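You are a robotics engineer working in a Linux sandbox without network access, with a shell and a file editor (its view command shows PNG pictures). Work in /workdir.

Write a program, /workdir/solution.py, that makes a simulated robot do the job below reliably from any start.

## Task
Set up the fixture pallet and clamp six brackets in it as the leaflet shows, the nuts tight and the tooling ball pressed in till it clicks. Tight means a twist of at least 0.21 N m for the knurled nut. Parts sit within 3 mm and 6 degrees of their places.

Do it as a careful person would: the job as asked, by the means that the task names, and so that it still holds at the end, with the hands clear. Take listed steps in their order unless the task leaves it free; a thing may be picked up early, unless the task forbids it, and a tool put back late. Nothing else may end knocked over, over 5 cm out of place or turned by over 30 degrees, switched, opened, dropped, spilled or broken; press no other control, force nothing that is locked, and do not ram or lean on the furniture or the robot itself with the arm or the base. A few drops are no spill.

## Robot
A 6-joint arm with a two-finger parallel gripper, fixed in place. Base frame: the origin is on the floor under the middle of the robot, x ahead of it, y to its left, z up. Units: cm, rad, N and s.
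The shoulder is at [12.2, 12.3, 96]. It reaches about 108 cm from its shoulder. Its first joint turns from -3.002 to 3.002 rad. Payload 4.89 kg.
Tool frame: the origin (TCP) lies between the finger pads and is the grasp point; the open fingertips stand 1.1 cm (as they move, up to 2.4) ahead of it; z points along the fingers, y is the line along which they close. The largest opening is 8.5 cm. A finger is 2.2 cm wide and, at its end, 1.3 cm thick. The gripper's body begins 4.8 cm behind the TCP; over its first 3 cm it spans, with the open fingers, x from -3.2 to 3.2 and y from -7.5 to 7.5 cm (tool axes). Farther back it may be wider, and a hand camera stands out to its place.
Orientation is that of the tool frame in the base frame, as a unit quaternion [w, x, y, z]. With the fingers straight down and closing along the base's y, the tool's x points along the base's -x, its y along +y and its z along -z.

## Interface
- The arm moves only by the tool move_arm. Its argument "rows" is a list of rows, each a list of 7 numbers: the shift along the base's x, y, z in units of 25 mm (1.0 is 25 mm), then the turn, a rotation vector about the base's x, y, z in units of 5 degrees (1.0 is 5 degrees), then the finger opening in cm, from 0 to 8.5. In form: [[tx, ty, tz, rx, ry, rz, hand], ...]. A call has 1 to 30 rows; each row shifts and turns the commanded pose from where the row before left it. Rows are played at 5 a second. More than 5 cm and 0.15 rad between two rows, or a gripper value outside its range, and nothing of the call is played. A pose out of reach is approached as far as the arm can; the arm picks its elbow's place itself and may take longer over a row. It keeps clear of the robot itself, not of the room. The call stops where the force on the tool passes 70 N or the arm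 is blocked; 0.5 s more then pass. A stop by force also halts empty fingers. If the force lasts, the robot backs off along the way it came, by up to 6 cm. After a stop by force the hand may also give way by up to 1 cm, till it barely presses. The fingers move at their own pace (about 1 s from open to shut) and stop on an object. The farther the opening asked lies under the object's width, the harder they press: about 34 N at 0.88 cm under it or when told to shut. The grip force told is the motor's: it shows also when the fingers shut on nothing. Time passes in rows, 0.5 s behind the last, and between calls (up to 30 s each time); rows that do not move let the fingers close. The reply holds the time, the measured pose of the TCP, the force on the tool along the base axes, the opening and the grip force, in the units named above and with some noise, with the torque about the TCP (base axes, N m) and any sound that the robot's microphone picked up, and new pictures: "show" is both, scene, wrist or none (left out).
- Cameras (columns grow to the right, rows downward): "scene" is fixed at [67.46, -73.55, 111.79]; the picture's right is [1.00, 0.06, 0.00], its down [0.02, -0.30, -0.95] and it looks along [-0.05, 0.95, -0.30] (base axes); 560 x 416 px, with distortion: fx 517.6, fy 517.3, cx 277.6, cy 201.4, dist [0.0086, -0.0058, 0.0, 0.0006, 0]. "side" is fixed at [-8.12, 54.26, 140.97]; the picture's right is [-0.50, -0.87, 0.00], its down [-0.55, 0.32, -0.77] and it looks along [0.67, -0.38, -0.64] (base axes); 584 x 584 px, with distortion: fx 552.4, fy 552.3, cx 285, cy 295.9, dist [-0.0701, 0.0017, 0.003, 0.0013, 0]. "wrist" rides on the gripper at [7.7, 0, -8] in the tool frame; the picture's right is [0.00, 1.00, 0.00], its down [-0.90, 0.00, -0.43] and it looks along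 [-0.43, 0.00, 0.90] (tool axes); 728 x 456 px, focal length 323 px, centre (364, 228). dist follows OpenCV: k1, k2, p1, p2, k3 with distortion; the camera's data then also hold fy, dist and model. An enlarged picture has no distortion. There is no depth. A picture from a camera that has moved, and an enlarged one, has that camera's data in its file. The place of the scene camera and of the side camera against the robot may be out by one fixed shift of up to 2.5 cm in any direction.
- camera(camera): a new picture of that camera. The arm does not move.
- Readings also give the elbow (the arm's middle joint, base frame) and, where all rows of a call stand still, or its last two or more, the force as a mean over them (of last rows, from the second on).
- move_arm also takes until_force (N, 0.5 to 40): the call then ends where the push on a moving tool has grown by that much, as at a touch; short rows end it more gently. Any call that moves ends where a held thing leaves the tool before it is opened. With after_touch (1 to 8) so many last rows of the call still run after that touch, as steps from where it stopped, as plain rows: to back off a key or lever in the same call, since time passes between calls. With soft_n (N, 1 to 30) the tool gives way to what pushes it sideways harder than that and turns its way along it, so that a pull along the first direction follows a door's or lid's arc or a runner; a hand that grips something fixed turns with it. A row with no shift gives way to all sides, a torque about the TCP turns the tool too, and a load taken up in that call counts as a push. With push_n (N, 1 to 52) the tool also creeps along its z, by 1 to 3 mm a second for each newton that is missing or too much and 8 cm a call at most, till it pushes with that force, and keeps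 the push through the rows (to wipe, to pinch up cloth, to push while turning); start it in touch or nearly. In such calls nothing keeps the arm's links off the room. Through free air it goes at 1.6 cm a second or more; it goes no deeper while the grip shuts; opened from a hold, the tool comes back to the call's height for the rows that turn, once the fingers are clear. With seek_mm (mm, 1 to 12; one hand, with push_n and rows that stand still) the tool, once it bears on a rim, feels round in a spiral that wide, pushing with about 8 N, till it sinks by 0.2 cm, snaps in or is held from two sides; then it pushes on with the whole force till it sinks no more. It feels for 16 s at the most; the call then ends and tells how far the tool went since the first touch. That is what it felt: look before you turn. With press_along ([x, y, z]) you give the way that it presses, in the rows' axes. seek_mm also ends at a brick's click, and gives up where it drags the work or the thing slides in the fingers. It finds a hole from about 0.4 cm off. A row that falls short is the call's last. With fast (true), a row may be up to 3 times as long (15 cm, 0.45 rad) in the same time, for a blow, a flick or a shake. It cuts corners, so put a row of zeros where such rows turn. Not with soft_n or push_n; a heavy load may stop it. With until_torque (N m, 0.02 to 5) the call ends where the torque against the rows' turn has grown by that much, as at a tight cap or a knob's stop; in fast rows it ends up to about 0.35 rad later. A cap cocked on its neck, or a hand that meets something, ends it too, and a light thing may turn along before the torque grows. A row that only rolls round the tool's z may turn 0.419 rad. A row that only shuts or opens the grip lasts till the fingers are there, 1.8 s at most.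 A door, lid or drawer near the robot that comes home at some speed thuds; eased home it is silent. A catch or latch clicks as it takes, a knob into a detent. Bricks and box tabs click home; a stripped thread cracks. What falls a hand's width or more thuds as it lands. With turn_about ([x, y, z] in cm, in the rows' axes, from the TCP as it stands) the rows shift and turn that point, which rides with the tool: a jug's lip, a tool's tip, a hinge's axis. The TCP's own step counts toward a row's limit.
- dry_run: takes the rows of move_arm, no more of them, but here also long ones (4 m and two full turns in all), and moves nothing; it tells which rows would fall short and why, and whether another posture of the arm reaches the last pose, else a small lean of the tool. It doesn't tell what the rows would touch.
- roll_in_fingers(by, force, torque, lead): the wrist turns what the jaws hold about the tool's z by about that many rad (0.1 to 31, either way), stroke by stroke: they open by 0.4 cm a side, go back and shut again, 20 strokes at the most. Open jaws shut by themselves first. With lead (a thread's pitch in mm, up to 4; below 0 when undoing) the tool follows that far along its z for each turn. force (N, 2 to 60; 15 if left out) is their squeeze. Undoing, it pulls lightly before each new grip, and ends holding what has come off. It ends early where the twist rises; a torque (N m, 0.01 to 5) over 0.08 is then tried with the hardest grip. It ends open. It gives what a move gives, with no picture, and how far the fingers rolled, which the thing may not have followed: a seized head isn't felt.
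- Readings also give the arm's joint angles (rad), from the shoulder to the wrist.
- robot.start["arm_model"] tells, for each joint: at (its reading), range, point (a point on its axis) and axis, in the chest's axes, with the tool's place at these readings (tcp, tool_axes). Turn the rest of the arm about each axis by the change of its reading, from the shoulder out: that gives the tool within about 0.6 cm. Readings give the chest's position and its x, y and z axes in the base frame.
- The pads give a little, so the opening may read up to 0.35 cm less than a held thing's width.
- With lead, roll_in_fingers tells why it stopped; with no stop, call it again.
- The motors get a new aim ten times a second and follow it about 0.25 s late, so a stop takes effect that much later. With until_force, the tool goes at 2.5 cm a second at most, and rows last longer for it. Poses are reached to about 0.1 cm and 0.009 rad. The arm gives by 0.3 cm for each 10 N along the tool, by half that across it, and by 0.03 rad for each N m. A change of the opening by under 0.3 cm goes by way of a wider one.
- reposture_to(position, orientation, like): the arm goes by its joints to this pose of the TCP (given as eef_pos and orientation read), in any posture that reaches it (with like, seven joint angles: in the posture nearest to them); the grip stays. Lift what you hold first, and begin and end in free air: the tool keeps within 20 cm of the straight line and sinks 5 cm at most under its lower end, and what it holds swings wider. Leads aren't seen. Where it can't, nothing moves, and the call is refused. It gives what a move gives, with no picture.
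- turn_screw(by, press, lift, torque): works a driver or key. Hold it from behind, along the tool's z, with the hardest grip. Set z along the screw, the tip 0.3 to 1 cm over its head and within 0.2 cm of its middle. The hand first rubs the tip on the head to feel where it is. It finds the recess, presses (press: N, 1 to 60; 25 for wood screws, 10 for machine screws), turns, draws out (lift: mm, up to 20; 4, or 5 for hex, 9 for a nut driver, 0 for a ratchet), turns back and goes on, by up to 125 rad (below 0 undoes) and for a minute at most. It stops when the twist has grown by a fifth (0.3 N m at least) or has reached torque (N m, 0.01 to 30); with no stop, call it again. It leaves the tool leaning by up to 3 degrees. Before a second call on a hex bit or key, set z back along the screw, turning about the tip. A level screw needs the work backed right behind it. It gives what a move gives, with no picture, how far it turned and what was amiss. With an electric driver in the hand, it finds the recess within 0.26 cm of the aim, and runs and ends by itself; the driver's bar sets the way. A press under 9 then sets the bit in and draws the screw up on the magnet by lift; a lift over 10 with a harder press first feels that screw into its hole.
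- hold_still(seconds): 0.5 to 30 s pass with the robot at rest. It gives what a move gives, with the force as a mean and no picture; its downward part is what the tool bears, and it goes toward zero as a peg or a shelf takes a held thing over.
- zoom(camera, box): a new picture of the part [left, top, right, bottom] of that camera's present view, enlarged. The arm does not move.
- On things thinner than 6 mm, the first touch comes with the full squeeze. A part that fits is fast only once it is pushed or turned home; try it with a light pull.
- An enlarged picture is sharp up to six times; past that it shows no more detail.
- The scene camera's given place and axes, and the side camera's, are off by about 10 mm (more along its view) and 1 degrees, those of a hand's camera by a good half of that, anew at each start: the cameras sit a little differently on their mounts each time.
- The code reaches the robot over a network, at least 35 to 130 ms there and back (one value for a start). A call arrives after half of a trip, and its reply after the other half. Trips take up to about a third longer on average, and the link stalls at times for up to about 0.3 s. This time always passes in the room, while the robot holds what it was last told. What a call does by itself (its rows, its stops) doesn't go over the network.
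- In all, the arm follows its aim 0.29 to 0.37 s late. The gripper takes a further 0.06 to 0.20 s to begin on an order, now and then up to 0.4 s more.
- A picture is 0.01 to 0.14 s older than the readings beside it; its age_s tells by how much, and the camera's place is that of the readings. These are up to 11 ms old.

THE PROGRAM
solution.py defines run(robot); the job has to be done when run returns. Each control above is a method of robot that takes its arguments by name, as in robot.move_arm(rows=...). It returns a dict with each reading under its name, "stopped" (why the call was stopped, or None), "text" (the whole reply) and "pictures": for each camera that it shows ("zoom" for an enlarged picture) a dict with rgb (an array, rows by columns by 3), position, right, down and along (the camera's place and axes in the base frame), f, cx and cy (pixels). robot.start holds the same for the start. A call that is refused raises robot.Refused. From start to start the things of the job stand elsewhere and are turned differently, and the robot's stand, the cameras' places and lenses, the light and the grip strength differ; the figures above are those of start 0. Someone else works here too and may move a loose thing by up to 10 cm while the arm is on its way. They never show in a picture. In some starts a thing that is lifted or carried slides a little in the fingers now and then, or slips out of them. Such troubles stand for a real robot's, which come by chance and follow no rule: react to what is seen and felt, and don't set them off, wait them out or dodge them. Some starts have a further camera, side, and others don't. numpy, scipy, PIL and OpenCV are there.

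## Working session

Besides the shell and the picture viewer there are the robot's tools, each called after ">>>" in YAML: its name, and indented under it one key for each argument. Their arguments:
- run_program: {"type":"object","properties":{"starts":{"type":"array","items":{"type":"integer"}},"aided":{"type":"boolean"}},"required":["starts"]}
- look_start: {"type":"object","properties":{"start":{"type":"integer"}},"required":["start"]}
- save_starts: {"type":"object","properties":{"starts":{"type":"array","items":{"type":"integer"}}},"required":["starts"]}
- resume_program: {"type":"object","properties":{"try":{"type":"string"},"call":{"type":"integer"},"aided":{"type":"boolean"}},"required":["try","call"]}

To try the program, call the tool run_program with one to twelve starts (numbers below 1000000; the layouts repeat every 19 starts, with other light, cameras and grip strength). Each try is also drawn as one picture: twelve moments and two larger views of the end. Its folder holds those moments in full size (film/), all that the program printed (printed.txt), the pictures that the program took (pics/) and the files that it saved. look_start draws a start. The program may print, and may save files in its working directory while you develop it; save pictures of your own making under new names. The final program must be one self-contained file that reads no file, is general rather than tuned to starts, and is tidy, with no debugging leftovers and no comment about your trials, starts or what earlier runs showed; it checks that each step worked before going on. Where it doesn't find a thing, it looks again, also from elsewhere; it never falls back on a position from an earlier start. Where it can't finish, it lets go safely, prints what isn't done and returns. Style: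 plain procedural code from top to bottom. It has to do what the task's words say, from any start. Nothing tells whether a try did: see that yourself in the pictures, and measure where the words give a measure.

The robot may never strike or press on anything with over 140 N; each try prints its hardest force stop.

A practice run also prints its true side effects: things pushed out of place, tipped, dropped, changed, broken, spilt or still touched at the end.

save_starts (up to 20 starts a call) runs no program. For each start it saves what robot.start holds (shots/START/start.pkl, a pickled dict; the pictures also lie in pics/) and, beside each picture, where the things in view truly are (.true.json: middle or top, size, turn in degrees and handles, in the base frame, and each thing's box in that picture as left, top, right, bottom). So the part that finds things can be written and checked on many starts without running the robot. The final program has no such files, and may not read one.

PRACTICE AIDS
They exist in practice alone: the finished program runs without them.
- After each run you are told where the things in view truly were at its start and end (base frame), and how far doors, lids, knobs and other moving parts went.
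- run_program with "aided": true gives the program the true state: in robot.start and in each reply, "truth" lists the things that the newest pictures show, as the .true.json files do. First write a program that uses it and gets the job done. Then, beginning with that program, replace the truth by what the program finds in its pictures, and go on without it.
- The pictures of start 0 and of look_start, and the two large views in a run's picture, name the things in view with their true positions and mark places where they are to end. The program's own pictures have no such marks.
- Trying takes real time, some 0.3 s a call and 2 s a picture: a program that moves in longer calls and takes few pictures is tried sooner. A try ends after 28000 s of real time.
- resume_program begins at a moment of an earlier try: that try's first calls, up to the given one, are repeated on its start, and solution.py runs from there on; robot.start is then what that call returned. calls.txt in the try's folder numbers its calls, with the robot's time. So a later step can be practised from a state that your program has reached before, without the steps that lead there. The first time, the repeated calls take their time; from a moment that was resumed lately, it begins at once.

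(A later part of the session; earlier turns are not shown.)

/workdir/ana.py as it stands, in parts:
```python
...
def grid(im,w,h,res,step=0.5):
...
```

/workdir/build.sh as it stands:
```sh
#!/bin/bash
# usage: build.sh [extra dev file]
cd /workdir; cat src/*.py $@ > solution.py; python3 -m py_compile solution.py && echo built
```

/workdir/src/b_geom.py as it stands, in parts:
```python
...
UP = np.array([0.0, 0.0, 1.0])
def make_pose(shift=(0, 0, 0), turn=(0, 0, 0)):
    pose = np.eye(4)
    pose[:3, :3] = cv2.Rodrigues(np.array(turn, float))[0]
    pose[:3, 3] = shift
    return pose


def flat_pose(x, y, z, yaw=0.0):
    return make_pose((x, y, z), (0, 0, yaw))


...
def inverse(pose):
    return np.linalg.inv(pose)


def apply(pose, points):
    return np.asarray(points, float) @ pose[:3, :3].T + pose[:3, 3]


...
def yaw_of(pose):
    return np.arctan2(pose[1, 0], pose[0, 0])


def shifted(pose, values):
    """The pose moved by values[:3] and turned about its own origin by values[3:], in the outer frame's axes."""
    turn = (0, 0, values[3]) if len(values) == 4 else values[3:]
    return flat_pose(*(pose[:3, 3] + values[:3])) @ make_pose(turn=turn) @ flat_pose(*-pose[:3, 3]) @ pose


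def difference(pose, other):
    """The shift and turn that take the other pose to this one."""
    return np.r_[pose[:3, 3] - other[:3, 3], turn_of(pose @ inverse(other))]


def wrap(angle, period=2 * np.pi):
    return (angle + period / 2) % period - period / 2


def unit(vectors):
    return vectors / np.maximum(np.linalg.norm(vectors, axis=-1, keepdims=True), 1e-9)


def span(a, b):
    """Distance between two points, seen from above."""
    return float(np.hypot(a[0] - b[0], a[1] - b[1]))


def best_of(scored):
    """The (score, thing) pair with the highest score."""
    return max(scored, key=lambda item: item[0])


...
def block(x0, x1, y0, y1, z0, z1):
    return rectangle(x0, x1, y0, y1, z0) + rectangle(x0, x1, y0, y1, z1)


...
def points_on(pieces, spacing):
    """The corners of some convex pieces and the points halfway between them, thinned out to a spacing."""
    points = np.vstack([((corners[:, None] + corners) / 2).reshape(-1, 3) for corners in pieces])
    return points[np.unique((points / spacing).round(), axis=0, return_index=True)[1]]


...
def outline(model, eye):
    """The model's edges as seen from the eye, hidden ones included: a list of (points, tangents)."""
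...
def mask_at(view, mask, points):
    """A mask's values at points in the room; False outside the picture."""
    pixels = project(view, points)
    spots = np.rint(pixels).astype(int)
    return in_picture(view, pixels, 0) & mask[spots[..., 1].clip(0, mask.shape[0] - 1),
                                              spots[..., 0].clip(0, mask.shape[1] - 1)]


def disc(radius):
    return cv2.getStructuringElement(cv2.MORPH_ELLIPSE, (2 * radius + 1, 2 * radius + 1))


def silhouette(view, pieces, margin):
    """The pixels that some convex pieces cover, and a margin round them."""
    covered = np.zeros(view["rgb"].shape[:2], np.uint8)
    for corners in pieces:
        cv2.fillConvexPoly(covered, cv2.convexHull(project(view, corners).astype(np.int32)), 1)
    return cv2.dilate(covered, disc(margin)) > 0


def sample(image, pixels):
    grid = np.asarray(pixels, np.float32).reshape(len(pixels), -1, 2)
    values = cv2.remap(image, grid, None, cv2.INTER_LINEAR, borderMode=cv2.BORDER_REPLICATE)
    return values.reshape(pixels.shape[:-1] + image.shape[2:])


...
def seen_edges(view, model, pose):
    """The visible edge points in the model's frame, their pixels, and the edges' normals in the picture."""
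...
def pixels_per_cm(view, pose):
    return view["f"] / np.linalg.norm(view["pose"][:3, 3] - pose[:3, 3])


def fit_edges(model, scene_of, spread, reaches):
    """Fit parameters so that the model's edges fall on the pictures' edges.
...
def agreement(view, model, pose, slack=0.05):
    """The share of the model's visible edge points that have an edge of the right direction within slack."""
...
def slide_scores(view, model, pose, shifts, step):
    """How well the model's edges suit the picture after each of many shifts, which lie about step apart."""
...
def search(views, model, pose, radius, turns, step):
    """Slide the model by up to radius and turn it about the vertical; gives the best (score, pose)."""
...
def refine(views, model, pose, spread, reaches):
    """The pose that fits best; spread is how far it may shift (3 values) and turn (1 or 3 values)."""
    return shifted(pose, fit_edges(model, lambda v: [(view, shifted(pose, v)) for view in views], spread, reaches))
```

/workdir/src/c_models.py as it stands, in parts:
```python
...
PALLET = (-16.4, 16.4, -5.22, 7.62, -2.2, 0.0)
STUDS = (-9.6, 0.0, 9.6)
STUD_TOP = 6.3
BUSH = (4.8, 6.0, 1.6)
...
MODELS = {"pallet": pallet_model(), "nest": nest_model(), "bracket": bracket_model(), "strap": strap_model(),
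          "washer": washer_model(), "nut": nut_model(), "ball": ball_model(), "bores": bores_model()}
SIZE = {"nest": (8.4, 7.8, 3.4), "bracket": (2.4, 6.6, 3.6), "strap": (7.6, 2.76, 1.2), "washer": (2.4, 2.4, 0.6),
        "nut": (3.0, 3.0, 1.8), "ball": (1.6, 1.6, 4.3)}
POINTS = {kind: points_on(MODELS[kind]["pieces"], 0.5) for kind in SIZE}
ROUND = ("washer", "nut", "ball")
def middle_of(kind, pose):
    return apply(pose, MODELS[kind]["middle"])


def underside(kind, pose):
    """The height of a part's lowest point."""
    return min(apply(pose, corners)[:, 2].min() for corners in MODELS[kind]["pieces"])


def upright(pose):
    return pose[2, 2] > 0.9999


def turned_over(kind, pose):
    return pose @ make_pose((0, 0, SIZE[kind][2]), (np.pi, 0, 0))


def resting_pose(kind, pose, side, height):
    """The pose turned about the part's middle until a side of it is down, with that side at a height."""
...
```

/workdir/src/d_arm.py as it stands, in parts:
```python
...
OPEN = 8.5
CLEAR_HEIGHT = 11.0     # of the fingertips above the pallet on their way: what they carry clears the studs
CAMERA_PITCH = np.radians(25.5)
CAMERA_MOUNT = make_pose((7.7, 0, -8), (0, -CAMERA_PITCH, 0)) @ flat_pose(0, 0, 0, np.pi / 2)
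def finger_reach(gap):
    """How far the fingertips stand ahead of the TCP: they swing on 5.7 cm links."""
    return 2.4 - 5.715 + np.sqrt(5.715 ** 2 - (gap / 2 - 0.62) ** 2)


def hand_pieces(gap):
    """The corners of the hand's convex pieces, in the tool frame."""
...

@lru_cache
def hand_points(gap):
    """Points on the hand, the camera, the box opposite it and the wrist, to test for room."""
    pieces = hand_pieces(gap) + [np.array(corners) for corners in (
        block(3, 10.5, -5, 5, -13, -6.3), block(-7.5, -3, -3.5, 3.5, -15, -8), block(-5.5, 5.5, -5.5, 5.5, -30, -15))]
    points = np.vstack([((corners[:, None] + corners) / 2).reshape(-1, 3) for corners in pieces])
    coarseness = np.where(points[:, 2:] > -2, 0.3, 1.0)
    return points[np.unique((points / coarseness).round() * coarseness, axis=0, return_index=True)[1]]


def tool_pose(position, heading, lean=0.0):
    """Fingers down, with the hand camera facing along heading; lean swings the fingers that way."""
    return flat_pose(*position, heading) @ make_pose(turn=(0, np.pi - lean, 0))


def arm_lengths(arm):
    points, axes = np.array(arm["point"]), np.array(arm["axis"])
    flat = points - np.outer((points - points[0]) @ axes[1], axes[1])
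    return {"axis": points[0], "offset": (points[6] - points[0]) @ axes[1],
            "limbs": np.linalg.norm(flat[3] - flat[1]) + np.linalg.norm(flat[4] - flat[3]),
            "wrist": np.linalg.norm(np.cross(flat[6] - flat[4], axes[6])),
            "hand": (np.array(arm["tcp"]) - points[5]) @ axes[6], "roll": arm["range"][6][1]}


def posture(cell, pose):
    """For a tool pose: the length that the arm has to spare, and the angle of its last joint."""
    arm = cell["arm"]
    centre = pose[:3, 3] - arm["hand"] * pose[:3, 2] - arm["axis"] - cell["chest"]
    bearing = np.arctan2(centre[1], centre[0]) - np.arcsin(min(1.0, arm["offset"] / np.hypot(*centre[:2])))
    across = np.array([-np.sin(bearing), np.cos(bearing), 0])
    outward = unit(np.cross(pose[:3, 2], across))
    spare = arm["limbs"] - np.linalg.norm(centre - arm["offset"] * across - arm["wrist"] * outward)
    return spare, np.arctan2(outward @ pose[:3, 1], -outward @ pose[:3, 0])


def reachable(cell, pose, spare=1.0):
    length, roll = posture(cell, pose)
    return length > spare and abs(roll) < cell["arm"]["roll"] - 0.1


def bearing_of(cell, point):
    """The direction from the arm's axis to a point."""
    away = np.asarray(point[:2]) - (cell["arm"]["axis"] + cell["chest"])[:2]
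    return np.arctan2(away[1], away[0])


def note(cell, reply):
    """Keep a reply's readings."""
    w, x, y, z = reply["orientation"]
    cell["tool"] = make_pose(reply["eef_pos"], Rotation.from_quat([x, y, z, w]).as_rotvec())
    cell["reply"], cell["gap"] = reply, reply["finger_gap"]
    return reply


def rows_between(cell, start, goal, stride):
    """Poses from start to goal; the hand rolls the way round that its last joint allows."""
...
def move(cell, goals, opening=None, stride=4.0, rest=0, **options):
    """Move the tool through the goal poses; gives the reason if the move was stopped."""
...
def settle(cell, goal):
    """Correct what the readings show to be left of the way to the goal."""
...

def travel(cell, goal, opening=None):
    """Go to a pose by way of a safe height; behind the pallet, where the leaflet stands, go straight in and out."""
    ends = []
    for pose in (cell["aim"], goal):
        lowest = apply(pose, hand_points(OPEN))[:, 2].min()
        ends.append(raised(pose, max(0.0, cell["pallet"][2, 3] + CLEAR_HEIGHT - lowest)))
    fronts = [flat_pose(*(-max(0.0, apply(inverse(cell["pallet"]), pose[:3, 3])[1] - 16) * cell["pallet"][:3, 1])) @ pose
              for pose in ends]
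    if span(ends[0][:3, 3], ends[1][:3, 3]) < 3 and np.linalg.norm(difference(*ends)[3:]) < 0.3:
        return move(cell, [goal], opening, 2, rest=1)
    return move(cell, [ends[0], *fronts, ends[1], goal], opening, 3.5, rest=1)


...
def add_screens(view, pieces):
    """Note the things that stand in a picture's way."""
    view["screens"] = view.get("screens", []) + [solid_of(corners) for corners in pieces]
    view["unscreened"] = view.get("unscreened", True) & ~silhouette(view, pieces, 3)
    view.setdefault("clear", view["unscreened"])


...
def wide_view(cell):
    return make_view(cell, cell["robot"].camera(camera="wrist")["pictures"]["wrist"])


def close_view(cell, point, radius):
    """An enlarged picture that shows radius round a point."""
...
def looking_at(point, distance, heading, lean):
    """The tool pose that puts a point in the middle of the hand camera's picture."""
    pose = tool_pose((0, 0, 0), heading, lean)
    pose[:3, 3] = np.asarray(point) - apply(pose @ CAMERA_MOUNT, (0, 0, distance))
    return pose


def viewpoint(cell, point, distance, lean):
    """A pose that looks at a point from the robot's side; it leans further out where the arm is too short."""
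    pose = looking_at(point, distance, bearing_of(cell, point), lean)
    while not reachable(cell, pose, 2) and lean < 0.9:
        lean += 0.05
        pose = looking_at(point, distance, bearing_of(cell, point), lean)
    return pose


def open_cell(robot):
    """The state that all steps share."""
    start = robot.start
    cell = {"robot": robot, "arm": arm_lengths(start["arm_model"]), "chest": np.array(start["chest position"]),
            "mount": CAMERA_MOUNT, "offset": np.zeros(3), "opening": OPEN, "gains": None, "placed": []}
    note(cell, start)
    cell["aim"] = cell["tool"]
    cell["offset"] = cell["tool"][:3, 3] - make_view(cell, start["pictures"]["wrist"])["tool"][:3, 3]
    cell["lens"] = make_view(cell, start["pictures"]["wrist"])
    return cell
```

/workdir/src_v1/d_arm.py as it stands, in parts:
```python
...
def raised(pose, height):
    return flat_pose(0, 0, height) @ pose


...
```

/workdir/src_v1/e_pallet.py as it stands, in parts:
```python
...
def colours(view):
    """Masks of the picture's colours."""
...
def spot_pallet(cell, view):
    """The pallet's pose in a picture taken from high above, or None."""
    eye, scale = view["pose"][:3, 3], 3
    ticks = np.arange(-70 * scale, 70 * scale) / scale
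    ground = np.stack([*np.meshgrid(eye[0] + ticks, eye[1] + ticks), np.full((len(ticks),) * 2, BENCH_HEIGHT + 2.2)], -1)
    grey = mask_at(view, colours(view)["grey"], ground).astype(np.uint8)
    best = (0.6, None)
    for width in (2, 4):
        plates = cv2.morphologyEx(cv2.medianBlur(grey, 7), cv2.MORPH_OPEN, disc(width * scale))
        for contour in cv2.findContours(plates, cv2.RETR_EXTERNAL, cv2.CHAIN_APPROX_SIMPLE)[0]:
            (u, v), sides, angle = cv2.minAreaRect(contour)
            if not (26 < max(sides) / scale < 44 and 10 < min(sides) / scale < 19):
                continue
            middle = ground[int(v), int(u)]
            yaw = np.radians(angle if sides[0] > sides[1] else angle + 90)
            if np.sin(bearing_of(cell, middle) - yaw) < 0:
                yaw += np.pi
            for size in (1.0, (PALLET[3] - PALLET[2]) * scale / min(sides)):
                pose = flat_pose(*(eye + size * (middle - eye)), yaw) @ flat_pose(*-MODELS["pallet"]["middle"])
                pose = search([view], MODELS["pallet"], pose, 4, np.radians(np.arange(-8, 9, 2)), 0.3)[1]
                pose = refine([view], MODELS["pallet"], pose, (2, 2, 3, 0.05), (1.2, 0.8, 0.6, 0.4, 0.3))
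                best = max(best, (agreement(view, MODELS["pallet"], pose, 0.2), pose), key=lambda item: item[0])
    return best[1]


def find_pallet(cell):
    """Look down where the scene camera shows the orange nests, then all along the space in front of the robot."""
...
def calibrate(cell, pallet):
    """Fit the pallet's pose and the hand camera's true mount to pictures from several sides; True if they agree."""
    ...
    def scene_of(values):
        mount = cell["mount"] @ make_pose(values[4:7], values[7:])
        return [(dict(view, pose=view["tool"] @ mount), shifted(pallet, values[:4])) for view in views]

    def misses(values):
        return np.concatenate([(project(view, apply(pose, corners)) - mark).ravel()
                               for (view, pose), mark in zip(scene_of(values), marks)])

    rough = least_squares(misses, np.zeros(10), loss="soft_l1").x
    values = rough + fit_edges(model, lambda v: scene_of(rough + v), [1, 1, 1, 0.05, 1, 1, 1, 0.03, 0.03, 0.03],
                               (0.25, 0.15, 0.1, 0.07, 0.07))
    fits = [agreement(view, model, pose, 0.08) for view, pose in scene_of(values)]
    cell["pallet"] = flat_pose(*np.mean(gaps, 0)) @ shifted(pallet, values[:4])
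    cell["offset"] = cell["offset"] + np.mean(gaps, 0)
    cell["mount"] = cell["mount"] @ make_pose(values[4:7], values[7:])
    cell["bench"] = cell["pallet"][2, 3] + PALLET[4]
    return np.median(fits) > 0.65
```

```bash
cd /workdir; python3 - <<'E'
def sub(f,a,b):
    s=open(f).read(); assert s.count(a)==1,(f,a,s.count(a)); open(f,'w').write(s.replace(a,b))
def between(f,a,b,new):
    s=open(f).read(); i=s.index(a); j=s.index(b,i) if b else len(s); open(f,'w').write(s[:i]+new+s[j:])
f='src/d_arm.py'
sub(f,'''CLEAR_HEIGHT = 11.0     # of the fingertips above the pallet on their way: what they carry clears the studs
''','''LOW_WAY, HIGH_WAY = 6.3, 12.0   # above the bench: the hand and its load clear any loose part, or the full pallet
''')
between(f,'@lru_cache','def tool_pose','''@lru_cache
def hand_points(gap):
    """Points on the fingers, the hand, the camera, the box opposite it and the wrist, to test for room."""
    pieces, tip = hand_pieces(gap), finger_reach(gap)
    tips = [np.array(block(-1.1, 1.1, side * gap / 2, side * (gap / 2 + 1.3), tip - 1, tip)) for side in (-1, 1)]
    body = [np.array(corners) for corners in (block(3, 10.5, -5, 5, -13, -6.3), block(-7.5, -3, -3.5, 3.5, -15, -8),
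                                              block(-5.5, 5.5, -5.5, 5.5, -30, -15))]
    return np.vstack([points_on(tips + pieces[:4], 0.4), points_on(pieces[4:] + body, 1.0)])


''')
between(f,'def posture','def reachable','''def wrist_frame(cell, pose):
    """For a tool pose: the forearm's end as seen from the shoulder, and the ways across the arm and along the wrist."""
    arm = cell["arm"]
    centre = pose[:3, 3] - arm["hand"] * pose[:3, 2] - arm["shoulder"]
    bearing = np.arctan2(centre[1], centre[0]) - np.arcsin(min(1.0, arm["offset"] / np.hypot(*centre[:2])))
    across = np.array([-np.sin(bearing), np.cos(bearing), 0])
    outward = unit(np.cross(pose[:3, 2], across))
    return centre - arm["wrist"] * outward, across, outward


def posture(cell, pose):
    """For a tool pose: the length that the arm has to spare, and the angle of its last joint."""
    end, across, outward = wrist_frame(cell, pose)
    spare = cell["arm"]["limbs"] - np.linalg.norm(end - cell["arm"]["offset"] * across)
    return spare, np.arctan2(outward @ pose[:3, 1], -outward @ pose[:3, 0])


def forearm_points(cell, pose):
    """Points under the forearm's end, which comes low when the tool leans far."""
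    end, across, _ = wrist_frame(cell, pose)
    steps = [(a, b, c) for a in (4, -2, -8, -14, -19) for b, c in ((0, -6), (4.5, -4), (-4.5, -4), (-12, -2))]
    return cell["arm"]["shoulder"] + end + np.array(steps) @ np.array([across, np.cross(across, UP), UP])


''')
sub(f,'''def arm_lengths(arm):
    points, axes''','''def arm_lengths(start):
    arm = start["arm_model"]
    points, axes''')
sub(f,'''{"axis": points[0], "offset"''','''{"shoulder": points[0] + start["chest position"], "offset"''')
sub(f,'''(cell["arm"]["axis"] + cell["chest"])[:2]''','''cell["arm"]["shoulder"][:2]''')
sub(f,'''    cell["reply"], cell["gap"] = reply, reply["finger_gap"]
''','''    cell["reply"], cell["gap"] = reply, reply["finger_gap"]
    cell["heard"] += "".join(line for line in reply["text"].splitlines() if line.startswith("heard"))
''')
between(f,'def travel','# ----','''def clear_height(cell, heights, pose):
    """How high the tool has to be for the hand and its load to pass over a map of heights."""
    points, grasp = [hand_points(OPEN), hand_points(0.0)], cell["grasp"]
    if grasp:
        points.append(apply(grasp["held"], POINTS[grasp["kind"]]))
    points = apply(pose, np.vstack(points))
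    above = points[:, 2] - cell["bench"]
    lift = (np.maximum(grid_values(cell, heights, points) + 2, LOW_WAY) - above).max()
    return pose[2, 3] + max(0.0, min(lift, HIGH_WAY - above.min()))


def travel(cell, goal, opening=None):
    """Go to a pose over whatever stands on the way; behind the pallet, by the leaflet, go straight in and out."""
    path, corners = [cell["aim"]], [goal]
    if span(path[0][:3, 3], goal[:3, 3]) > 10:
        behind = [max(0.0, apply(inverse(cell["pallet"]), pose[:3, 3])[1] - 16) for pose in (path[0], goal)]
        corners = [flat_pose(*(-far * cell["pallet"][:3, 1])) @ pose for far, pose in zip(behind, (path[0], goal)) if far > 0]
    for corner in corners + [goal]:
        path += rows_between(cell, path[-1], corner, 3.5)
    heights = cv2.dilate(np.max([known_heights(cell), cell["others"]], 0), disc(int(3 / GRID)))
    needed, steps = np.array([clear_height(cell, heights, pose) for pose in path]), np.arange(len(path))
    levels = (needed - 2.0 * (np.abs(steps - steps[:, None]) - 1).clip(0)).max(1)
    path = [raised(pose, level - pose[2, 3]) for pose, level in zip(path, levels)]
    return move(cell, path[:1], opening, 2.5) or move(cell, path, stride=4.5) or move(cell, [goal], stride=2.5, rest=1)


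''')
between(f,'def viewpoint','def open_cell','''def viewpoint(cell, point, distance, lean, turn=0.0):
    """A pose that looks at a point from the robot's side, turned aside; it leans out where the arm is too short."""
    for share in np.linspace(0, 1, 25):
        heading = bearing_of(cell, point) + turn * (1 - 0.8 * share)
        pose = looking_at(point, distance, heading, lean + share * (0.9 - lean))
        if reachable(cell, pose, 2):
            break
    return pose


''')
between(f,'    cell = {"robot"','    note(cell, start)','''    cell = {"robot": robot, "arm": arm_lengths(start), "mount": CAMERA_MOUNT, "offset": np.zeros(3), "gains": None,
            "opening": OPEN, "grasp": None, "heard": "", "placed": [], "loose": [], "refuted": [], "surveys": 0,
            "others": np.full(GRID_SHAPE, HIGH_WAY, np.float32)}
''')
f='src/e_pallet.py'
between(f,'    fits = [agreement',None,'''    if np.median([agreement(view, model, pose, 0.08) for view, pose in scene_of(values)]) < 0.65:
        return False
    cell["pallet"] = flat_pose(*np.mean(gaps, 0)) @ shifted(pallet, values[:4])
    cell["offset"] = cell["offset"] + np.mean(gaps, 0)
    cell["mount"] = cell["mount"] @ make_pose(values[4:7], values[7:])
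    cell["bench"] = cell["pallet"][2, 3] + PALLET[4]
    return True


''')
sub(f,'''    best = (0.6, None)
''','''    fits = [(0.6, None)]
''')
sub(f,'''                best = max(best, (agreement(view, MODELS["pallet"], pose, 0.2), pose), key=lambda item: item[0])
    return best[1]''','''                fits.append((agreement(view, MODELS["pallet"], pose, 0.2), pose))
    return best_of(fits)[1]''')
E
cat > src/f_survey.py <<'E'
# ---------------------------------------------------------------- the map of the bench

GRID, GRID_CORNER, GRID_SHAPE = 0.4, (-68, -22), (190, 320)


def bench_grid(cell, height):
    """Points at a height above the bench, in rows and columns along the pallet's axes."""
    y, x = GRID * np.indices(GRID_SHAPE)
    return apply(cell["pallet"], np.stack([x, y, np.full(GRID_SHAPE, height)], -1) + (*GRID_CORNER, PALLET[4]))


def grid_index(cell, points):
    """The columns and rows of the grid under some points."""
    return np.rint((apply(inverse(cell["pallet"]), points)[..., :2] - GRID_CORNER) / GRID).astype(np.int32)


def grid_values(cell, grid, points):
    """The values of a map, or of a stack of maps, under some points."""
    columns, rows = np.moveaxis(grid_index(cell, points), -1, 0)
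    return grid[..., rows.clip(0, GRID_SHAPE[0] - 1), columns.clip(0, GRID_SHAPE[1] - 1)]


def colour_share(views, points, names):
    """For each point, the share of the pictures showing it that have one of these colours there."""
    votes = seen = 0.0
    for view in views:
        clear = view["clear"]
        votes = votes + mask_at(view, clear & np.any([colours(view)[name] for name in names], 0), points)
        seen = seen + mask_at(view, clear, points)
    return (votes / np.maximum(seen, 1)).astype(np.float32)


def bench_area(cell, views):
    """The cells of the grid that lie on the green bench, whatever stands on them."""
    green = (colour_share(views, bench_grid(cell, 0), ["green"]) > 0.6).astype(np.uint8)
    green = cv2.morphologyEx(green, cv2.MORPH_OPEN, disc(5))
    area = np.zeros_like(green)
    if green.any():
        cv2.fillConvexPoly(area, cv2.convexHull(cv2.findNonZero(green)), 1)
    return area


def known_things(cell, but=None):
    """The kinds and poses of the pallet, the parts on it and the loose parts that are beyond doubt, save one."""
    loose = [(part["kind"], part["pose"]) for part in cell["loose"] if part["score"] > SURE and part is not but]
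    return [("pallet", cell["pallet"])] + cell["placed"] + loose


def pieces_of(things):
    return [apply(pose, corners) for kind, pose in things for corners in MODELS[kind]["pieces"]]


def known_heights(cell, but=None):
    """How high the known things stand on each cell, without a part and without the stud that it may hang on."""
    heights = np.zeros(GRID_SHAPE, np.float32)
    for corners in sorted(pieces_of(known_things(cell, but)), key=lambda corners: corners[:, 2].max()):
        top = corners[:, 2].max()
        if but is None or span(corners.mean(0), but["pose"][:3, 3]) > 0.6 or top < but["pose"][2, 3] + 0.3:
            cv2.fillConvexPoly(heights, cv2.convexHull(grid_index(cell, corners)), top - cell["bench"])
    return heights


def without(cell, heights, kind, pose):
    """A map of heights with a part taken out of it, and with what the part lies on cut down to below it."""
    floor, footprint = underside(kind, pose) - cell["bench"], np.zeros(GRID_SHAPE, np.uint8)
    for corners in pieces_of([(kind, pose)]):
        cv2.fillConvexPoly(footprint, cv2.convexHull(grid_index(cell, corners)), 1)
    footprint = cv2.dilate(footprint, disc(2 if floor < 0.6 else 12))
    return np.where(footprint, np.minimum(heights, np.float32(max(0.0, floor - 0.6))), heights)


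def other_heights(cell, views):
    """How high anything else may stand on each cell: space is free where bare bench or a lower part shows through."""
    things, area = known_things(cell), cell["area"]
    filled = np.maximum.accumulate(area.any(1)[:, None] | (area > 0), 0)
    heights, levels = np.zeros(GRID_SHAPE, np.float32), (0.2, 0.7, 1.3, 2, 3, 4, 5.5, 7, 9, 12, 16, 22)
    for level, above in zip(levels, levels[1:]):
        points = bench_grid(cell, level)
        lower = [corners for corners in pieces_of(things) if corners[:, 2].max() < cell["bench"] + level]
        for view in views:
            through = (colours(view)["bare"] | silhouette(view, lower, 4)) & view["clear"]
            filled[filled] = ~mask_at(view, through, points[filled])
        heights[filled] = above
    for kind, pose in things:
        heights = without(cell, heights, kind, pose)
    return cv2.morphologyEx(heights, cv2.MORPH_OPEN, np.ones((2, 2), np.uint8))


def blue_heights(cell, views):
    """The blue things, which look as bare as the bench: the tray's rim and the blue sample."""
    blue = (colour_share(views, bench_grid(cell, 1.2), ["blue"]) > 0.4) & (cv2.erode(cell["area"], disc(3)) > 0)
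    blue, heights = cv2.erode(blue.astype(np.uint8), disc(1)), np.zeros(GRID_SHAPE, np.float32)
    for contour in cv2.findContours(blue, cv2.RETR_EXTERNAL, cv2.CHAIN_APPROX_SIMPLE)[0]:
        hull = cv2.convexHull(contour)
        if cv2.contourArea(hull) * GRID ** 2 > 100:
            cv2.polylines(heights, [hull], True, 2.0, 2)
        elif cv2.contourArea(hull) * GRID ** 2 > 3:
            cv2.polylines(heights, [hull], True, 3.8, 5)
    return heights


# ---------------------------------------------------------------- finding the loose parts

COUNT = {"nest": 3, "nut": 3, "strap": 3, "bracket": 6, "washer": 3, "ball": 1}    # the easiest to see first
COLOUR = {"nest": "orange", "bracket": "light", "strap": "dark", "washer": "grey", "nut": "red", "ball": "shiny"}
SURE, LIKELY = 0.55, 0.35
FLOORS = {"washer": (1.7, 0.8, 0.0)}    # above the bench: on a peg, on the pegs' plate, on the bench


def new_part(kind, pose, score=1.0):
    """A loose part, with the grasps that failed on it and the number of times that it has been moved."""
    return {"kind": kind, "pose": pose, "score": score, "tried": [], "moves": 0}


def forget(cell, part):
    cell["loose"] = [other for other in cell["loose"] if other is not part]


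def still_needed(cell):
    return {kind: count - sum(kind == other for other, _ in cell["placed"]) for kind, count in COUNT.items()}


def body_points(model):
    """Points well inside a model's outline."""
    points = np.vstack([edge[0] for edge in model["edges"]])
    return model["middle"] + 0.7 * (points[::len(points) // 60 + 1] - model["middle"])


def best_views(views, model, pose, count):
    """The pictures that show a part whole and largest."""
    points = apply(pose, model["middle"] + 1.6 * (body_points(model) - model["middle"]))
    shown = [mask_at(view, view["clear"], points).mean() for view in views]
    order = sorted(range(len(views)), key=lambda k: -shown[k] ** 3 * pixels_per_cm(views[k], pose))
    return [views[k] for k in order[:count] if shown[k] > max(0.5, 0.85 * max(shown))]


def likeness(views, kind, pose, slack):
    """From 0 to 1: how well the pictures show this part at this pose, by its edges and its colour."""
    model = MODELS[kind]
    points = apply(pose, body_points(model))
    tinted = np.mean([colour_share([view], points, [COLOUR[kind]]).mean() for view in views])
    return np.mean([agreement(view, model, pose, slack) for view in views]) * min(1.0, tinted / 0.6)


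def fit_near(views, kind, place):
    """The upright part of a kind that suits the pictures best near a place: (likeness, pose)."""
    model = MODELS[kind]
    pose = flat_pose(*(place - model["middle"]))
    chosen = best_views(views, model, pose, 3 if kind in ROUND else 2)
    if not chosen:
        return 0.0, pose
    turns = np.radians(np.arange(0, 180, 6 if kind == "nest" else 9))
    score, pose = search(chosen, model, pose, *((1.6, [0], 0.12) if kind in ROUND else (3.0, turns, 0.3)))
    if score < 0.22:
        return 0.0, pose
    chosen = best_views(views, model, pose, 3) or chosen
    pose = refine(chosen, model, pose, (0.5, 0.5, 0.3, 1e-4 if kind in ROUND else 0.1), (0.5, 0.3, 0.2))
    return likeness(chosen, kind, pose, 0.12), pose


def find_parts(cell, views):
    """The upright parts that the pictures show, of the kinds that are still needed; doubtful ones too."""
    foot = bench_grid(cell, 0)
    x, y = np.moveaxis(apply(inverse(cell["pallet"]), foot)[..., :2], -1, 0)
    room = (cell["area"] > 0) & ((np.abs(x) > PALLET[1]) | (y < PALLET[2]) | (y > PALLET[3]))
    things = room & (colour_share(views, foot, ["green", "blue"]) < 0.3)
    bulky = cv2.morphologyEx(things.astype(np.uint8), cv2.MORPH_OPEN, disc(int(4.5 / GRID)), borderValue=0)
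    room = cv2.erode(room.astype(np.uint8), disc(2))
    prior = room * (1 - cv2.dilate(bulky, disc(3))) * (1.3 - cv2.GaussianBlur(things.astype(np.float32), (0, 0), 2 / GRID))
    parts = []
    for kind, count in still_needed(cell).items():
        found, size = [], np.array(SIZE[kind][:2])
        for floor in FLOORS.get(kind, (0.0,)):
            points = bench_grid(cell, floor + MODELS[kind]["middle"][2])
            share = cv2.GaussianBlur(colour_share(views, points, [COLOUR[kind]]), (0, 0), 0.25 * size.min() / GRID)
            merit = (share > (0.7 if kind in ROUND else 0.55)) * share * (prior + room * (kind in ("nest", "nut")))
            while merit.max() > 0 and sum(score > SURE for score, _ in found) < count:
                place = points.reshape(-1, 3)[merit.argmax()]
                merit[np.hypot(*np.moveaxis(points - place, -1, 0)[:2]) < (1.5 if kind in ROUND else 2.6)] = 0
                score, pose = fit_near(views, kind, place)
                pose = raised(pose, max(0.0, cell["bench"] - pose[2, 3]))
                score *= 0.55 ** sum(kind == other and span(pose[:3, 3], spot) < 1 for other, spot in cell["refuted"])
                rivals = [item for item in found if span(pose[:3, 3], item[1][:3, 3]) < 0.8 * size.min()]
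                if score > max([LIKELY] + [item[0] for item in rivals]):
                    found = [item for item in found if all(item is not rival for rival in rivals)] + [(score, pose)]
                if score > SURE:
                    covered = (np.abs(apply(inverse(pose), foot)[..., :2]) < size / 2 + 0.5).all(-1)
                    merit[covered] = prior[covered] = 0
        parts += [new_part(kind, pose, score) for score, pose in found]
    return parts


def survey(cell):
    """Look over the whole bench, each time from other places, and map it; gives the pictures."""
    views, (dx, dy, distance) = [], ((0, 0, 38), (7, 5, 33), (-6, -4, 33), (3, 9, 42))[cell["surveys"] % 4]
    for x, y, lean in ((-42, 5, -0.35), (-15, 5, -0.35), (10, 5, -0.35), (30, 5, -0.35),
                       (30, 27, 0.05), (8, 27, 0.05), (-16, 27, 0.05), (-42, 27, 0.05)):
        pose = viewpoint(cell, apply(cell["pallet"], (x + dx, y + dy, PALLET[4])), distance, lean + 0.02 * dy * (y > 10))
        if views:
            move(cell, [pose], 0, rest=2)
        else:
            travel(cell, pose, 0)
        views.append(wide_view(cell))
    cell["surveys"] += 1
    cell["area"] = bench_area(cell, views)
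    fallen = [part for part in cell["loose"] if not upright(part["pose"]) or on_pallet(cell, part)]
    cell["loose"] = fallen + [part for part in find_parts(cell, views)
                              if all(span(part["pose"][:3, 3], other["pose"][:3, 3]) > 2.5 for other in fallen)]
    cell["others"], cell["blue"] = other_heights(cell, views), blue_heights(cell, views)
    cell.setdefault("fixtures", cv2.dilate(cell["others"], disc(3)) > 0)
    return views


def on_pallet(cell, part):
    local = apply(inverse(cell["pallet"]) @ part["pose"], POINTS[part["kind"]])
    return bool(((np.abs(local[:, 0]) < PALLET[1]) & (local[:, 1] > PALLET[2]) & (local[:, 1] < PALLET[3])).any())


# ---------------------------------------------------------------- finding a part that has fallen or been moved

def look_round(cell, kind, place, distance, radius):
    """Pictures of a place from three sides, in which only edges of the kind's colour and of unknown things count."""
    views, by_leaflet = [], apply(inverse(cell["pallet"]), place)[1] > 14
    for turn, lean in ((0.0, -0.1 if by_leaflet else -CAMERA_PITCH), (-1.0, 0.15), (1.0, 0.15)):
        travel(cell, viewpoint(cell, place, distance, lean, turn), OPEN)
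        view = close_view(cell, place, radius)
        focus = cv2.dilate(colours(view)[COLOUR[kind]].astype(np.uint8), disc(3)) * view["clear"]
        for other, pose in known_things(cell):
            for pixel in seen_edges(view, MODELS[other], pose)[1]:
                cv2.circle(focus, pixel.round().astype(int).tolist(), int(0.16 * pixels_per_cm(view, pose)) + 1, 0, -1)
        views.append(dict(view, focus=focus.astype(np.float32)))
    return views


def fit_any_way_up(views, kind, places, radius):
    """The part of a kind, lying any way up within radius of one of some places, that suits the pictures best."""
    model, step, guesses, fits = MODELS[kind], 0.06 * max(SIZE[kind]), [], []
    for tilt in np.radians(np.arange(0, 181, 15)):
        count = 1 if kind in ROUND else max(1, round(12 * np.sin(tilt)))
        for spin in np.arange(count) * np.pi / count:
            lying = make_pose(turn=(0, tilt, 0)) @ flat_pose(0, 0, 0, spin) @ flat_pose(*-model["middle"])
            guesses += [search(views[:1], model, flat_pose(*place) @ lying, radius, np.arange(24) * np.pi / 12, step)
                        for place in places]
    for _, pose in sorted(guesses, key=lambda item: -item[0])[:25]:
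        shifts = np.arange(-4, 4, step / 2)[:, None] * unit(middle_of(kind, pose) - views[0]["pose"][:3, 3])
        scores = sum(slide_scores(view, model, pose, shifts, step) for view in views[1:])
        pose = refine(views, model, flat_pose(*shifts[scores.argmax()]) @ pose, (0.6, 0.6, 0.6, 0.2, 0.2, 0.2),
                      step * np.array([2, 1.5, 1, 0.7, 0.5, 0.3]))
        fits.append((likeness(views, kind, pose, 0.07), pose))
    return best_of(fits)


def hunt(cell, kind, place):
    """Look round a place for a part, first from afar and then from close by, and note it; True if one is there."""
    place = np.array([place[0], place[1], cell["bench"] + 2])
    score, pose = fit_any_way_up(look_round(cell, kind, place, 31, 14), kind, [place, place + 4 * UP], 12)
    if score > 0.2:
        place = middle_of(kind, pose)
        score, pose = fit_any_way_up(look_round(cell, kind, place, 24, max(SIZE[kind]) / 2 + 2.5), kind, [place], 2)
    if score < 0.45:
        return False
    if kind == "washer" and pose[2, 2] < 0:
        pose = turned_over(kind, pose)
    if pose[2, 2] > 0.998:
        pose = resting_pose(kind, pose, -UP, pose[2, 3])
    pose = raised(pose, max(0.0, cell["bench"] - underside(kind, pose)))
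    cell["loose"] = [part for part in cell["loose"] if span(part["pose"][:3, 3], pose[:3, 3]) > 1.5] + [new_part(kind, pose)]
    return True


def search_bench(cell, kind):
    """Survey the bench again; while parts of a kind are lacking, look closer at whatever is new or has their colour."""
    points = bench_grid(cell, 1.2)
    share = colour_share(survey(cell), points, [COLOUR[kind]]) * (cell["others"] > 0) * cell["area"]
    merit = cv2.GaussianBlur((share * (1.2 - cell["fixtures"])).astype(np.float32), (0, 0), 0.8 / GRID)
    for _ in range(2):
        if sum(other == kind for other, _ in known_things(cell)) < COUNT[kind]:
            place = points.reshape(-1, 3)[merit.argmax()]
            merit[np.linalg.norm(points - place, axis=2) < 9] = 0
            hunt(cell, kind, place)


E
cat > src/g_pick.py <<'E'
# ---------------------------------------------------------------- choosing a grasp

# A grip: the hand's possible headings in the part's frame, the part's width between the fingers, the grip's middle,
# how far the fingertips go past that middle, how low on the part they may go, and whether it can be fitted so.
ALONG_X, ALONG_Y, ANY = np.array([0, np.pi]), np.array([-0.5, 0.5]) * np.pi, np.arange(24) * np.pi / 12
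BOSS_FLATS = (np.arange(8) + 0.5) * np.pi / 4
GRIPS = {"nest": [(BOSS_FLATS, 1.7, (0, 0, 2.4), 1.05, 1.32, True), (ANY, 1.75, (0, 0, 2.4), 1.05, 1.32, False),
                  (ALONG_X, 7.76, (0, 0, 0.7), 0.6, 0.12, False)],
         "bracket": [(ALONG_X, 5.8, (0, 0, 3.44), 1.7, 0.9, True), (ALONG_X, 5.8, (0, 0, 3.44), 0.85, 0.9, True),
                     (ALONG_Y, 0.8, (0, 0, 2.3), 1.0, 0.9, False), (ALONG_X, 6.58, (0, 0, 0.55), 0.6, 0.12, False)],
         "strap": [(ALONG_X, 2.78, (0, 0, 0.6), 0.48, 0.12, True), (ALONG_Y, 7.6, (0, 0, 0.55), 0.6, 0.12, False),
                   (ALONG_X, 2.78, (1.6, 0, 0.6), 0.48, 0.12, False), (ALONG_X, 2.78, (-1.6, 0, 0.6), 0.48, 0.12, False)],
         "washer": [(ANY, 2.37, (0, 0, 0.3), 0.75, -0.45, True)],
         "nut": [(ANY, 2.95, (0, 0, 1.2), 1.03, 0.15, True)],
         "ball": [(ANY, 1.57, (0, 0, 1.9), 0.46, 1.42, True)]}
# Besides its underside, the sides on which a part can lie halfway through being turned over.
SIDES = {"nest": [(1, 0, 0), (-1, 0, 0)], "bracket": [(0.985, 0, 0.173), (-0.985, 0, 0.173)],
         "strap": [(0, 1, 0), (0, -1, 0)], "washer": [], "nut": [(1, 0, 0), (-1, 0, 0)], "ball": [(1, 0, 0), (-1, 0, 0)]}
LEANS = np.radians([0, 10, 20, 30, 38, 45, -10, -20, -30, -40, -50, -57])
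FINGER_HALF = 1.1
STAND_OFF = 5.5


def obstacle_maps(cell, part=None):
    """Height maps of what stands round a part, with several margins, and the cost of reaching into each."""
    known, others = known_heights(cell, part), cell["others"]
    if part:
        others = without(cell, others, part["kind"], part["pose"])
    maps = [known, cv2.dilate(known, disc(1)), cv2.dilate(known, disc(3)),
            cv2.erode(others, disc(3)), others, cv2.dilate(others, disc(2)), cell["blue"], cv2.dilate(cell["blue"], disc(1))]
    return np.array(maps), np.array([6, 2, 0.3, 3, 1.5, 0.3, 3, 1])


def clash(cell, maps, tool, gaps):
    """The cost of having the hand at a pose, with its fingers at each of some gaps."""
    points = np.vstack([apply(tool, hand_points(gap)) for gap in gaps] + [forearm_points(cell, tool)])
    above = points[:, 2] - cell["bench"]
    depths = (grid_values(cell, maps[0], points) - above).max(1).clip(0)
    return 100.0 * (above.min() < 0.03) + maps[1] @ np.log2(1 + 2 * depths)


def placings(cell, kind, target, held):
    """The ways round that the part may sit at its target and the arm can put it there, the easiest first."""
    poses = [target @ flat_pose(0, 0, 0, turn) for turn in ((0,) if kind == "bracket" else (0, np.pi))]
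    poses = [pose for pose in poses if reachable(cell, raised(pose, 9) @ inverse(held), 0.5)]
    return sorted(poses, key=lambda pose: abs(posture(cell, pose @ inverse(held))[1]))


def resting_side(kind, held):
    """The side, underside first, on which a held part can be stood down without the hand touching; or None."""
    body = hand_points(OPEN)[hand_points(OPEN)[:, 2] < -3]
    for side in np.array([-UP] + SIDES[kind]):
        down = held[:3, :3] @ side
        if down[2] > 0.5 and abs(down[1]) < 0.3 and (body @ down).max() < (apply(held, POINTS[kind]) @ down).max() - 0.4:
            return side
    return None


def finger_place(past, floors, asides):
    """How well the fingers cover a grip's middle, how far they go past it and how far they shift along their width.

    They keep above some floors, each given by its depth under that middle and by the fingers' lean on it.
    """
    places = []
    for aside in asides:
        depth = min([past] + [(height - FINGER_HALF * abs(np.sin(lean)) - aside * np.sin(lean)) / np.cos(lean)
                              for height, lean in floors if np.cos(lean) > 0.1])
        places.append((min(depth, FINGER_HALF - abs(aside)) - 0.01 * abs(aside), depth, aside))
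    return max(places)


def grasp_options(cell, part):
    """Every way to take a part as it lies, with a first cost that leaves its surroundings aside."""
    kind, pose, options = part["kind"], part["pose"], []
    if kind in ROUND:
        bearing = bearing_of(cell, pose[:3, 3])
        front = (0.02 * np.cos(bearing), 0.02 * np.sin(bearing), 1) @ pose[:3, :3]
        pose = pose @ flat_pose(0, 0, 0, np.arctan2(front[1], front[0]))
    on_peg = kind == "washer" and 1.4 < pose[2, 3] - cell["bench"] < 2.0
    floor = underside(kind, pose) + (-0.48 if on_peg else 0.12)
    for number, (headings, width, middle, past, lowest, fit) in enumerate(GRIPS[kind]):
        for heading in headings:
            frame = pose @ flat_pose(*middle, heading)
            plumb, cant = np.arctan2(-frame[2, 0], frame[2, 2]), abs(frame[2, 1])
            if cant > 0.6:
                continue
            for swing in np.unique(np.r_[0, plumb + LEANS].round(3)):
                lean = wrap(swing - plumb)
                floors = [(frame[2, 3] - floor - cant * width / 2, lean), (middle[2] - lowest, swing)]
                cover, depth, aside = finger_place(past, floors, (0,) if swing == 0 else (0, -0.35, 0.35, -0.7, 0.7))
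                if abs(lean) > 1.01 or cover < 0.02 or (lowest > 0.5 and abs(wrap(swing)) > 1.6 and kind != "ball"):
                    continue
                tool = frame @ tool_pose((0, 0, 0), 0, swing) @ flat_pose(aside, 0, depth - finger_reach(width))
                held = inverse(tool) @ (pose @ flat_pose(0, 0, 0, heading) if kind in ROUND else pose)
                options.append({"cost": 0.3 * number + abs(lean) + cant + 3 * max(0.0, 0.17 - cover), "kind": kind,
                                "tool": tool, "held": held, "width": width, "fit": fit and swing == 0})
    return options


def plan_grasp(cell, part, target, maps):
    """The cheapest grasp of a part, or None; a grasp that is not fit for placing serves to move or turn it first."""
    best, detour = {"cost": 50.0}, 1 + part["moves"]
    options = grasp_options(cell, part)
    for grasp in sorted(options, key=lambda grasp: grasp["cost"] + 2 * detour * (not grasp["fit"])):
        tool, cost = grasp["tool"], grasp["cost"]
        if cost + 2 * detour * (not grasp["fit"]) > best["cost"]:
            break
        if not (reachable(cell, tool, 0.6) and reachable(cell, raised(tool, 3), 0.3)):
            continue
        fit = grasp["fit"] and bool(placings(cell, part["kind"], target, grasp["held"]))
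        if not fit:
            side = resting_side(part["kind"], grasp["held"])
            cost += 100 if side is None else detour * (2 if side[2] == -1 else 5)
        cost += 0.04 * abs(posture(cell, tool)[1])
        cost += 0.08 * np.linalg.norm(difference(tool, cell["tool"])[3:]) * (span(tool[:3, 3], cell["tool"][:3, 3]) < 6)
        cost += 4.0 * sum((np.abs(difference(tool, other)) < (0.6, 0.6, 0.4, 0.3, 0.3, 0.3)).all() for other in part["tried"])
        for room, extra in ((1.5, 0.0), (0.7, 0.35)):
            if cost + extra < best["cost"]:
                opening = min(OPEN, grasp["width"] + room)
                total = cost + extra + clash(cell, maps, tool, (opening, grasp["width"]))
                if total < best["cost"]:
                    best = dict(grasp, cost=total, fit=fit, opening=opening, part=part)
    return best if "tool" in best else None


def easiest_part(cell, kind, target):
    """The loose part of a kind to take next: one that is in the way on the pallet, else the easiest; or None."""
    choices = [(-np.inf, None)]
    for part in cell["loose"]:
        grasp = part["kind"] == kind and plan_grasp(cell, part, target, obstacle_maps(cell, part))
        if grasp:
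            doubt = 200 * max(0.0, SURE + 0.1 - part["score"])
            choices.append((30 * on_pallet(cell, part) + 2 * part["moves"] - doubt - grasp["cost"], part))
    return best_of(choices)[1]


# ---------------------------------------------------------------- picking a part up and standing it down

PLAIN_TO_SEE = {"nest": 0.65, "bracket": 0.55, "strap": 0.6, "washer": 0.64, "nut": 0.52, "ball": 0.55}


def look_closely(cell, kind, pose):
    """Measure a loose part from just above it; gives its pose, or None if it is not there."""
    model, fits = MODELS[kind], []
    view = close_view(cell, middle_of(kind, pose), max(SIZE[kind]) / 2 + 1.4)
    turns = [0] if kind in ROUND and abs(pose[2, 2]) > 0.99 else np.radians(np.arange(-12, 13, 3))
    starts = [pose, turned_over(kind, pose)] if kind in ("strap", "nut") and abs(pose[2, 2]) > 0.99 else [pose]
    for number, start in enumerate(starts):
        fit = search([view], model, start, 1.2, turns, 0.08)[1]
        fit = refine([view], model, fit, (0.3, 0.3, 0.1, 0.05 if len(turns) > 1 else 1e-4), (0.3, 0.2, 0.1, 0.06))
        fits.append((likeness([view], kind, fit, 0.05) - 0.04 * number, fit))
    score, pose = best_of(fits)
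    if score < PLAIN_TO_SEE[kind] - 0.12 * (not upright(pose)):
        return None
    if underside(kind, pose) < cell["bench"] + 0.15:
        pose = raised(pose, cell["bench"] - underside(kind, pose))
        pose = refine([view], model, pose, (0.3, 0.3, 1e-4, 1e-4), (0.1, 0.06))
    if kind == "bracket":
        ends = [pose, pose @ flat_pose(0, 0, 0, np.pi)]
        pose = max(ends, key=lambda end: agreement(view, MODELS["bores"], end, 0.06))
    return pose


def backed_off(cell, tool):
    """The pose from which a grasp is approached."""
    for distance in (STAND_OFF, 4.0):
        pose = tool @ flat_pose(0, 0, -distance)
        if reachable(cell, pose, 0.3):
            break
    return pose


def let_go(cell, opening):
    cell["grasp"] = None
    move(cell, [], opening, rest=3)
    move(cell, [backed_off(cell, cell["aim"])], stride=1.5, rest=1)


def holding(cell):
    return cell["gap"] > 0.3 and cell["reply"]["grip_force"] > 8


def holding_well(cell):
    return holding(cell) and -0.4 < cell["gap"] - cell["grasp"]["width"] < 0.3


def close_on(cell, grasp):
    """Go down round a part and shut the fingers; True if they hold it as planned, else they let go again."""
    tool = grasp["tool"]
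    move(cell, [tool @ flat_pose(0, 0, -4.5)], grasp["opening"], rest=1)
    for force in (6, 8):
        if not move(cell, [tool @ flat_pose(0, 0, -0.6)], stride=0.5, until_force=force):
            move(cell, [tool], stride=0.2, rest=1, until_force=force)
        if np.linalg.norm(difference(tool, cell["tool"])[:3]) < 0.4:
            settle(cell, tool)
            move(cell, [], 0, rest=2)
            cell["grasp"] = dict(grasp, held=inverse(cell["tool"]) @ tool @ grasp["held"])
            if holding_well(cell):
                return True
        if cell["grasp"] or np.linalg.norm(cell["reply"]["wrist_force"]) > 3:
            break
    let_go(cell, grasp["opening"])
    return False


def pick(cell, part, target):
    """Look at a part from above, take it and lift it; True if it came up in the fingers."""
    kind, hover = part["kind"], np.eye(4)
    for _ in range(4):
        grasp = plan_grasp(cell, part, target, obstacle_maps(cell, part))
        if grasp is None:
            return False
        if (np.abs(difference(grasp["tool"], hover)) < (1.5, 1.5, 1.5, 0.3, 0.3, 0.3)).all():
            break
        hover = grasp["tool"]
        if travel(cell, backed_off(cell, hover), grasp["opening"]):
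            part["tried"].append(hover)
            return False
        seen = look_closely(cell, kind, part["pose"])
        if seen is None:
            forget(cell, part)
            cell["refuted"].append((kind, part["pose"][:3, 3]))
            if part["score"] > SURE:
                hunt(cell, kind, part["pose"][:3, 3])
            return False
        part.update(pose=seen, score=1.0)
    else:
        return False
    if not close_on(cell, grasp):
        part["tried"].append(grasp["tool"])
        return False
    forget(cell, part)
    cell["others"] = without(cell, cell["others"], kind, part["pose"])
    if move(cell, [raised(cell["aim"], 3)], stride=0.5, until_force=25) and holding(cell):
        move(cell, [grasp["tool"]], stride=0.5, until_force=6)
        let_go(cell, grasp["opening"])
        part["tried"].append(grasp["tool"])
        cell["loose"].append(part)
        return False
    return holding(cell)


def measure_held(cell):
    """Measure how the part lies in the fingers, in which it may have slid or swung; False if it is not held well."""
    if not holding_well(cell):
        return False
    grasp = cell["grasp"]
    kind, fits, down = grasp["kind"], [(0.4, None)], -cell["tool"][2, :3]
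    view = close_view(cell, middle_of(kind, cell["tool"] @ grasp["held"]) - 0.4 * UP, max(SIZE[kind]) / 2 + 1.0)
    for pitch, twist in [(0, 0), (-0.15, 0), (0.15, 0)] + [(0, -0.1), (0, 0.1)] * (kind == "nest"):
        for slide in (0, 0.3, 0.6, 0.9, 1.2, -0.3, -0.6):
            start = shifted(grasp["held"], np.r_[slide * down, 0, pitch, twist])
            held = shifted(start, fit_edges(MODELS[kind], lambda v: [(view, view["tool"] @ shifted(start, v))],
                                            (0.3, 0.2, 0.3, 0.02, 0.08, 0.03), (0.35, 0.25, 0.15, 0.08, 0.05)))
            fits.append((agreement(view, MODELS[kind], view["tool"] @ held, 0.04), held))
            if fits[-1][0] > 0.7:
                break
        if best_of(fits)[0] > 0.6:
            break
    if best_of(fits)[1] is not None:
        grasp["held"] = inverse(cell["tool"]) @ view["tool"] @ best_of(fits)[1]
    return True


def choose_spot(cell, target):
    """A pose on free bench for the held part, from which it can be taken well; else the pose that it came from."""
    grasp, maps = cell["grasp"], obstacle_maps(cell)
    kind, side = grasp["kind"], resting_side(grasp["kind"], grasp["held"])
    rest = resting_pose(kind, cell["tool"] @ grasp["held"], -UP if side is None else side, 0)
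    rest = flat_pose(*-middle_of(kind, rest)[:2], 0) @ rest
    free = (maps[0][[0, 4, 6]].max(0) == 0) * cv2.erode(cell["area"], disc(3))
    room = GRID * cv2.distanceTransform(free, cv2.DIST_L2, 5)
    spots = np.array([spot for spot in bench_grid(cell, 0)[::4, ::4][room[::4, ::4] > 1]
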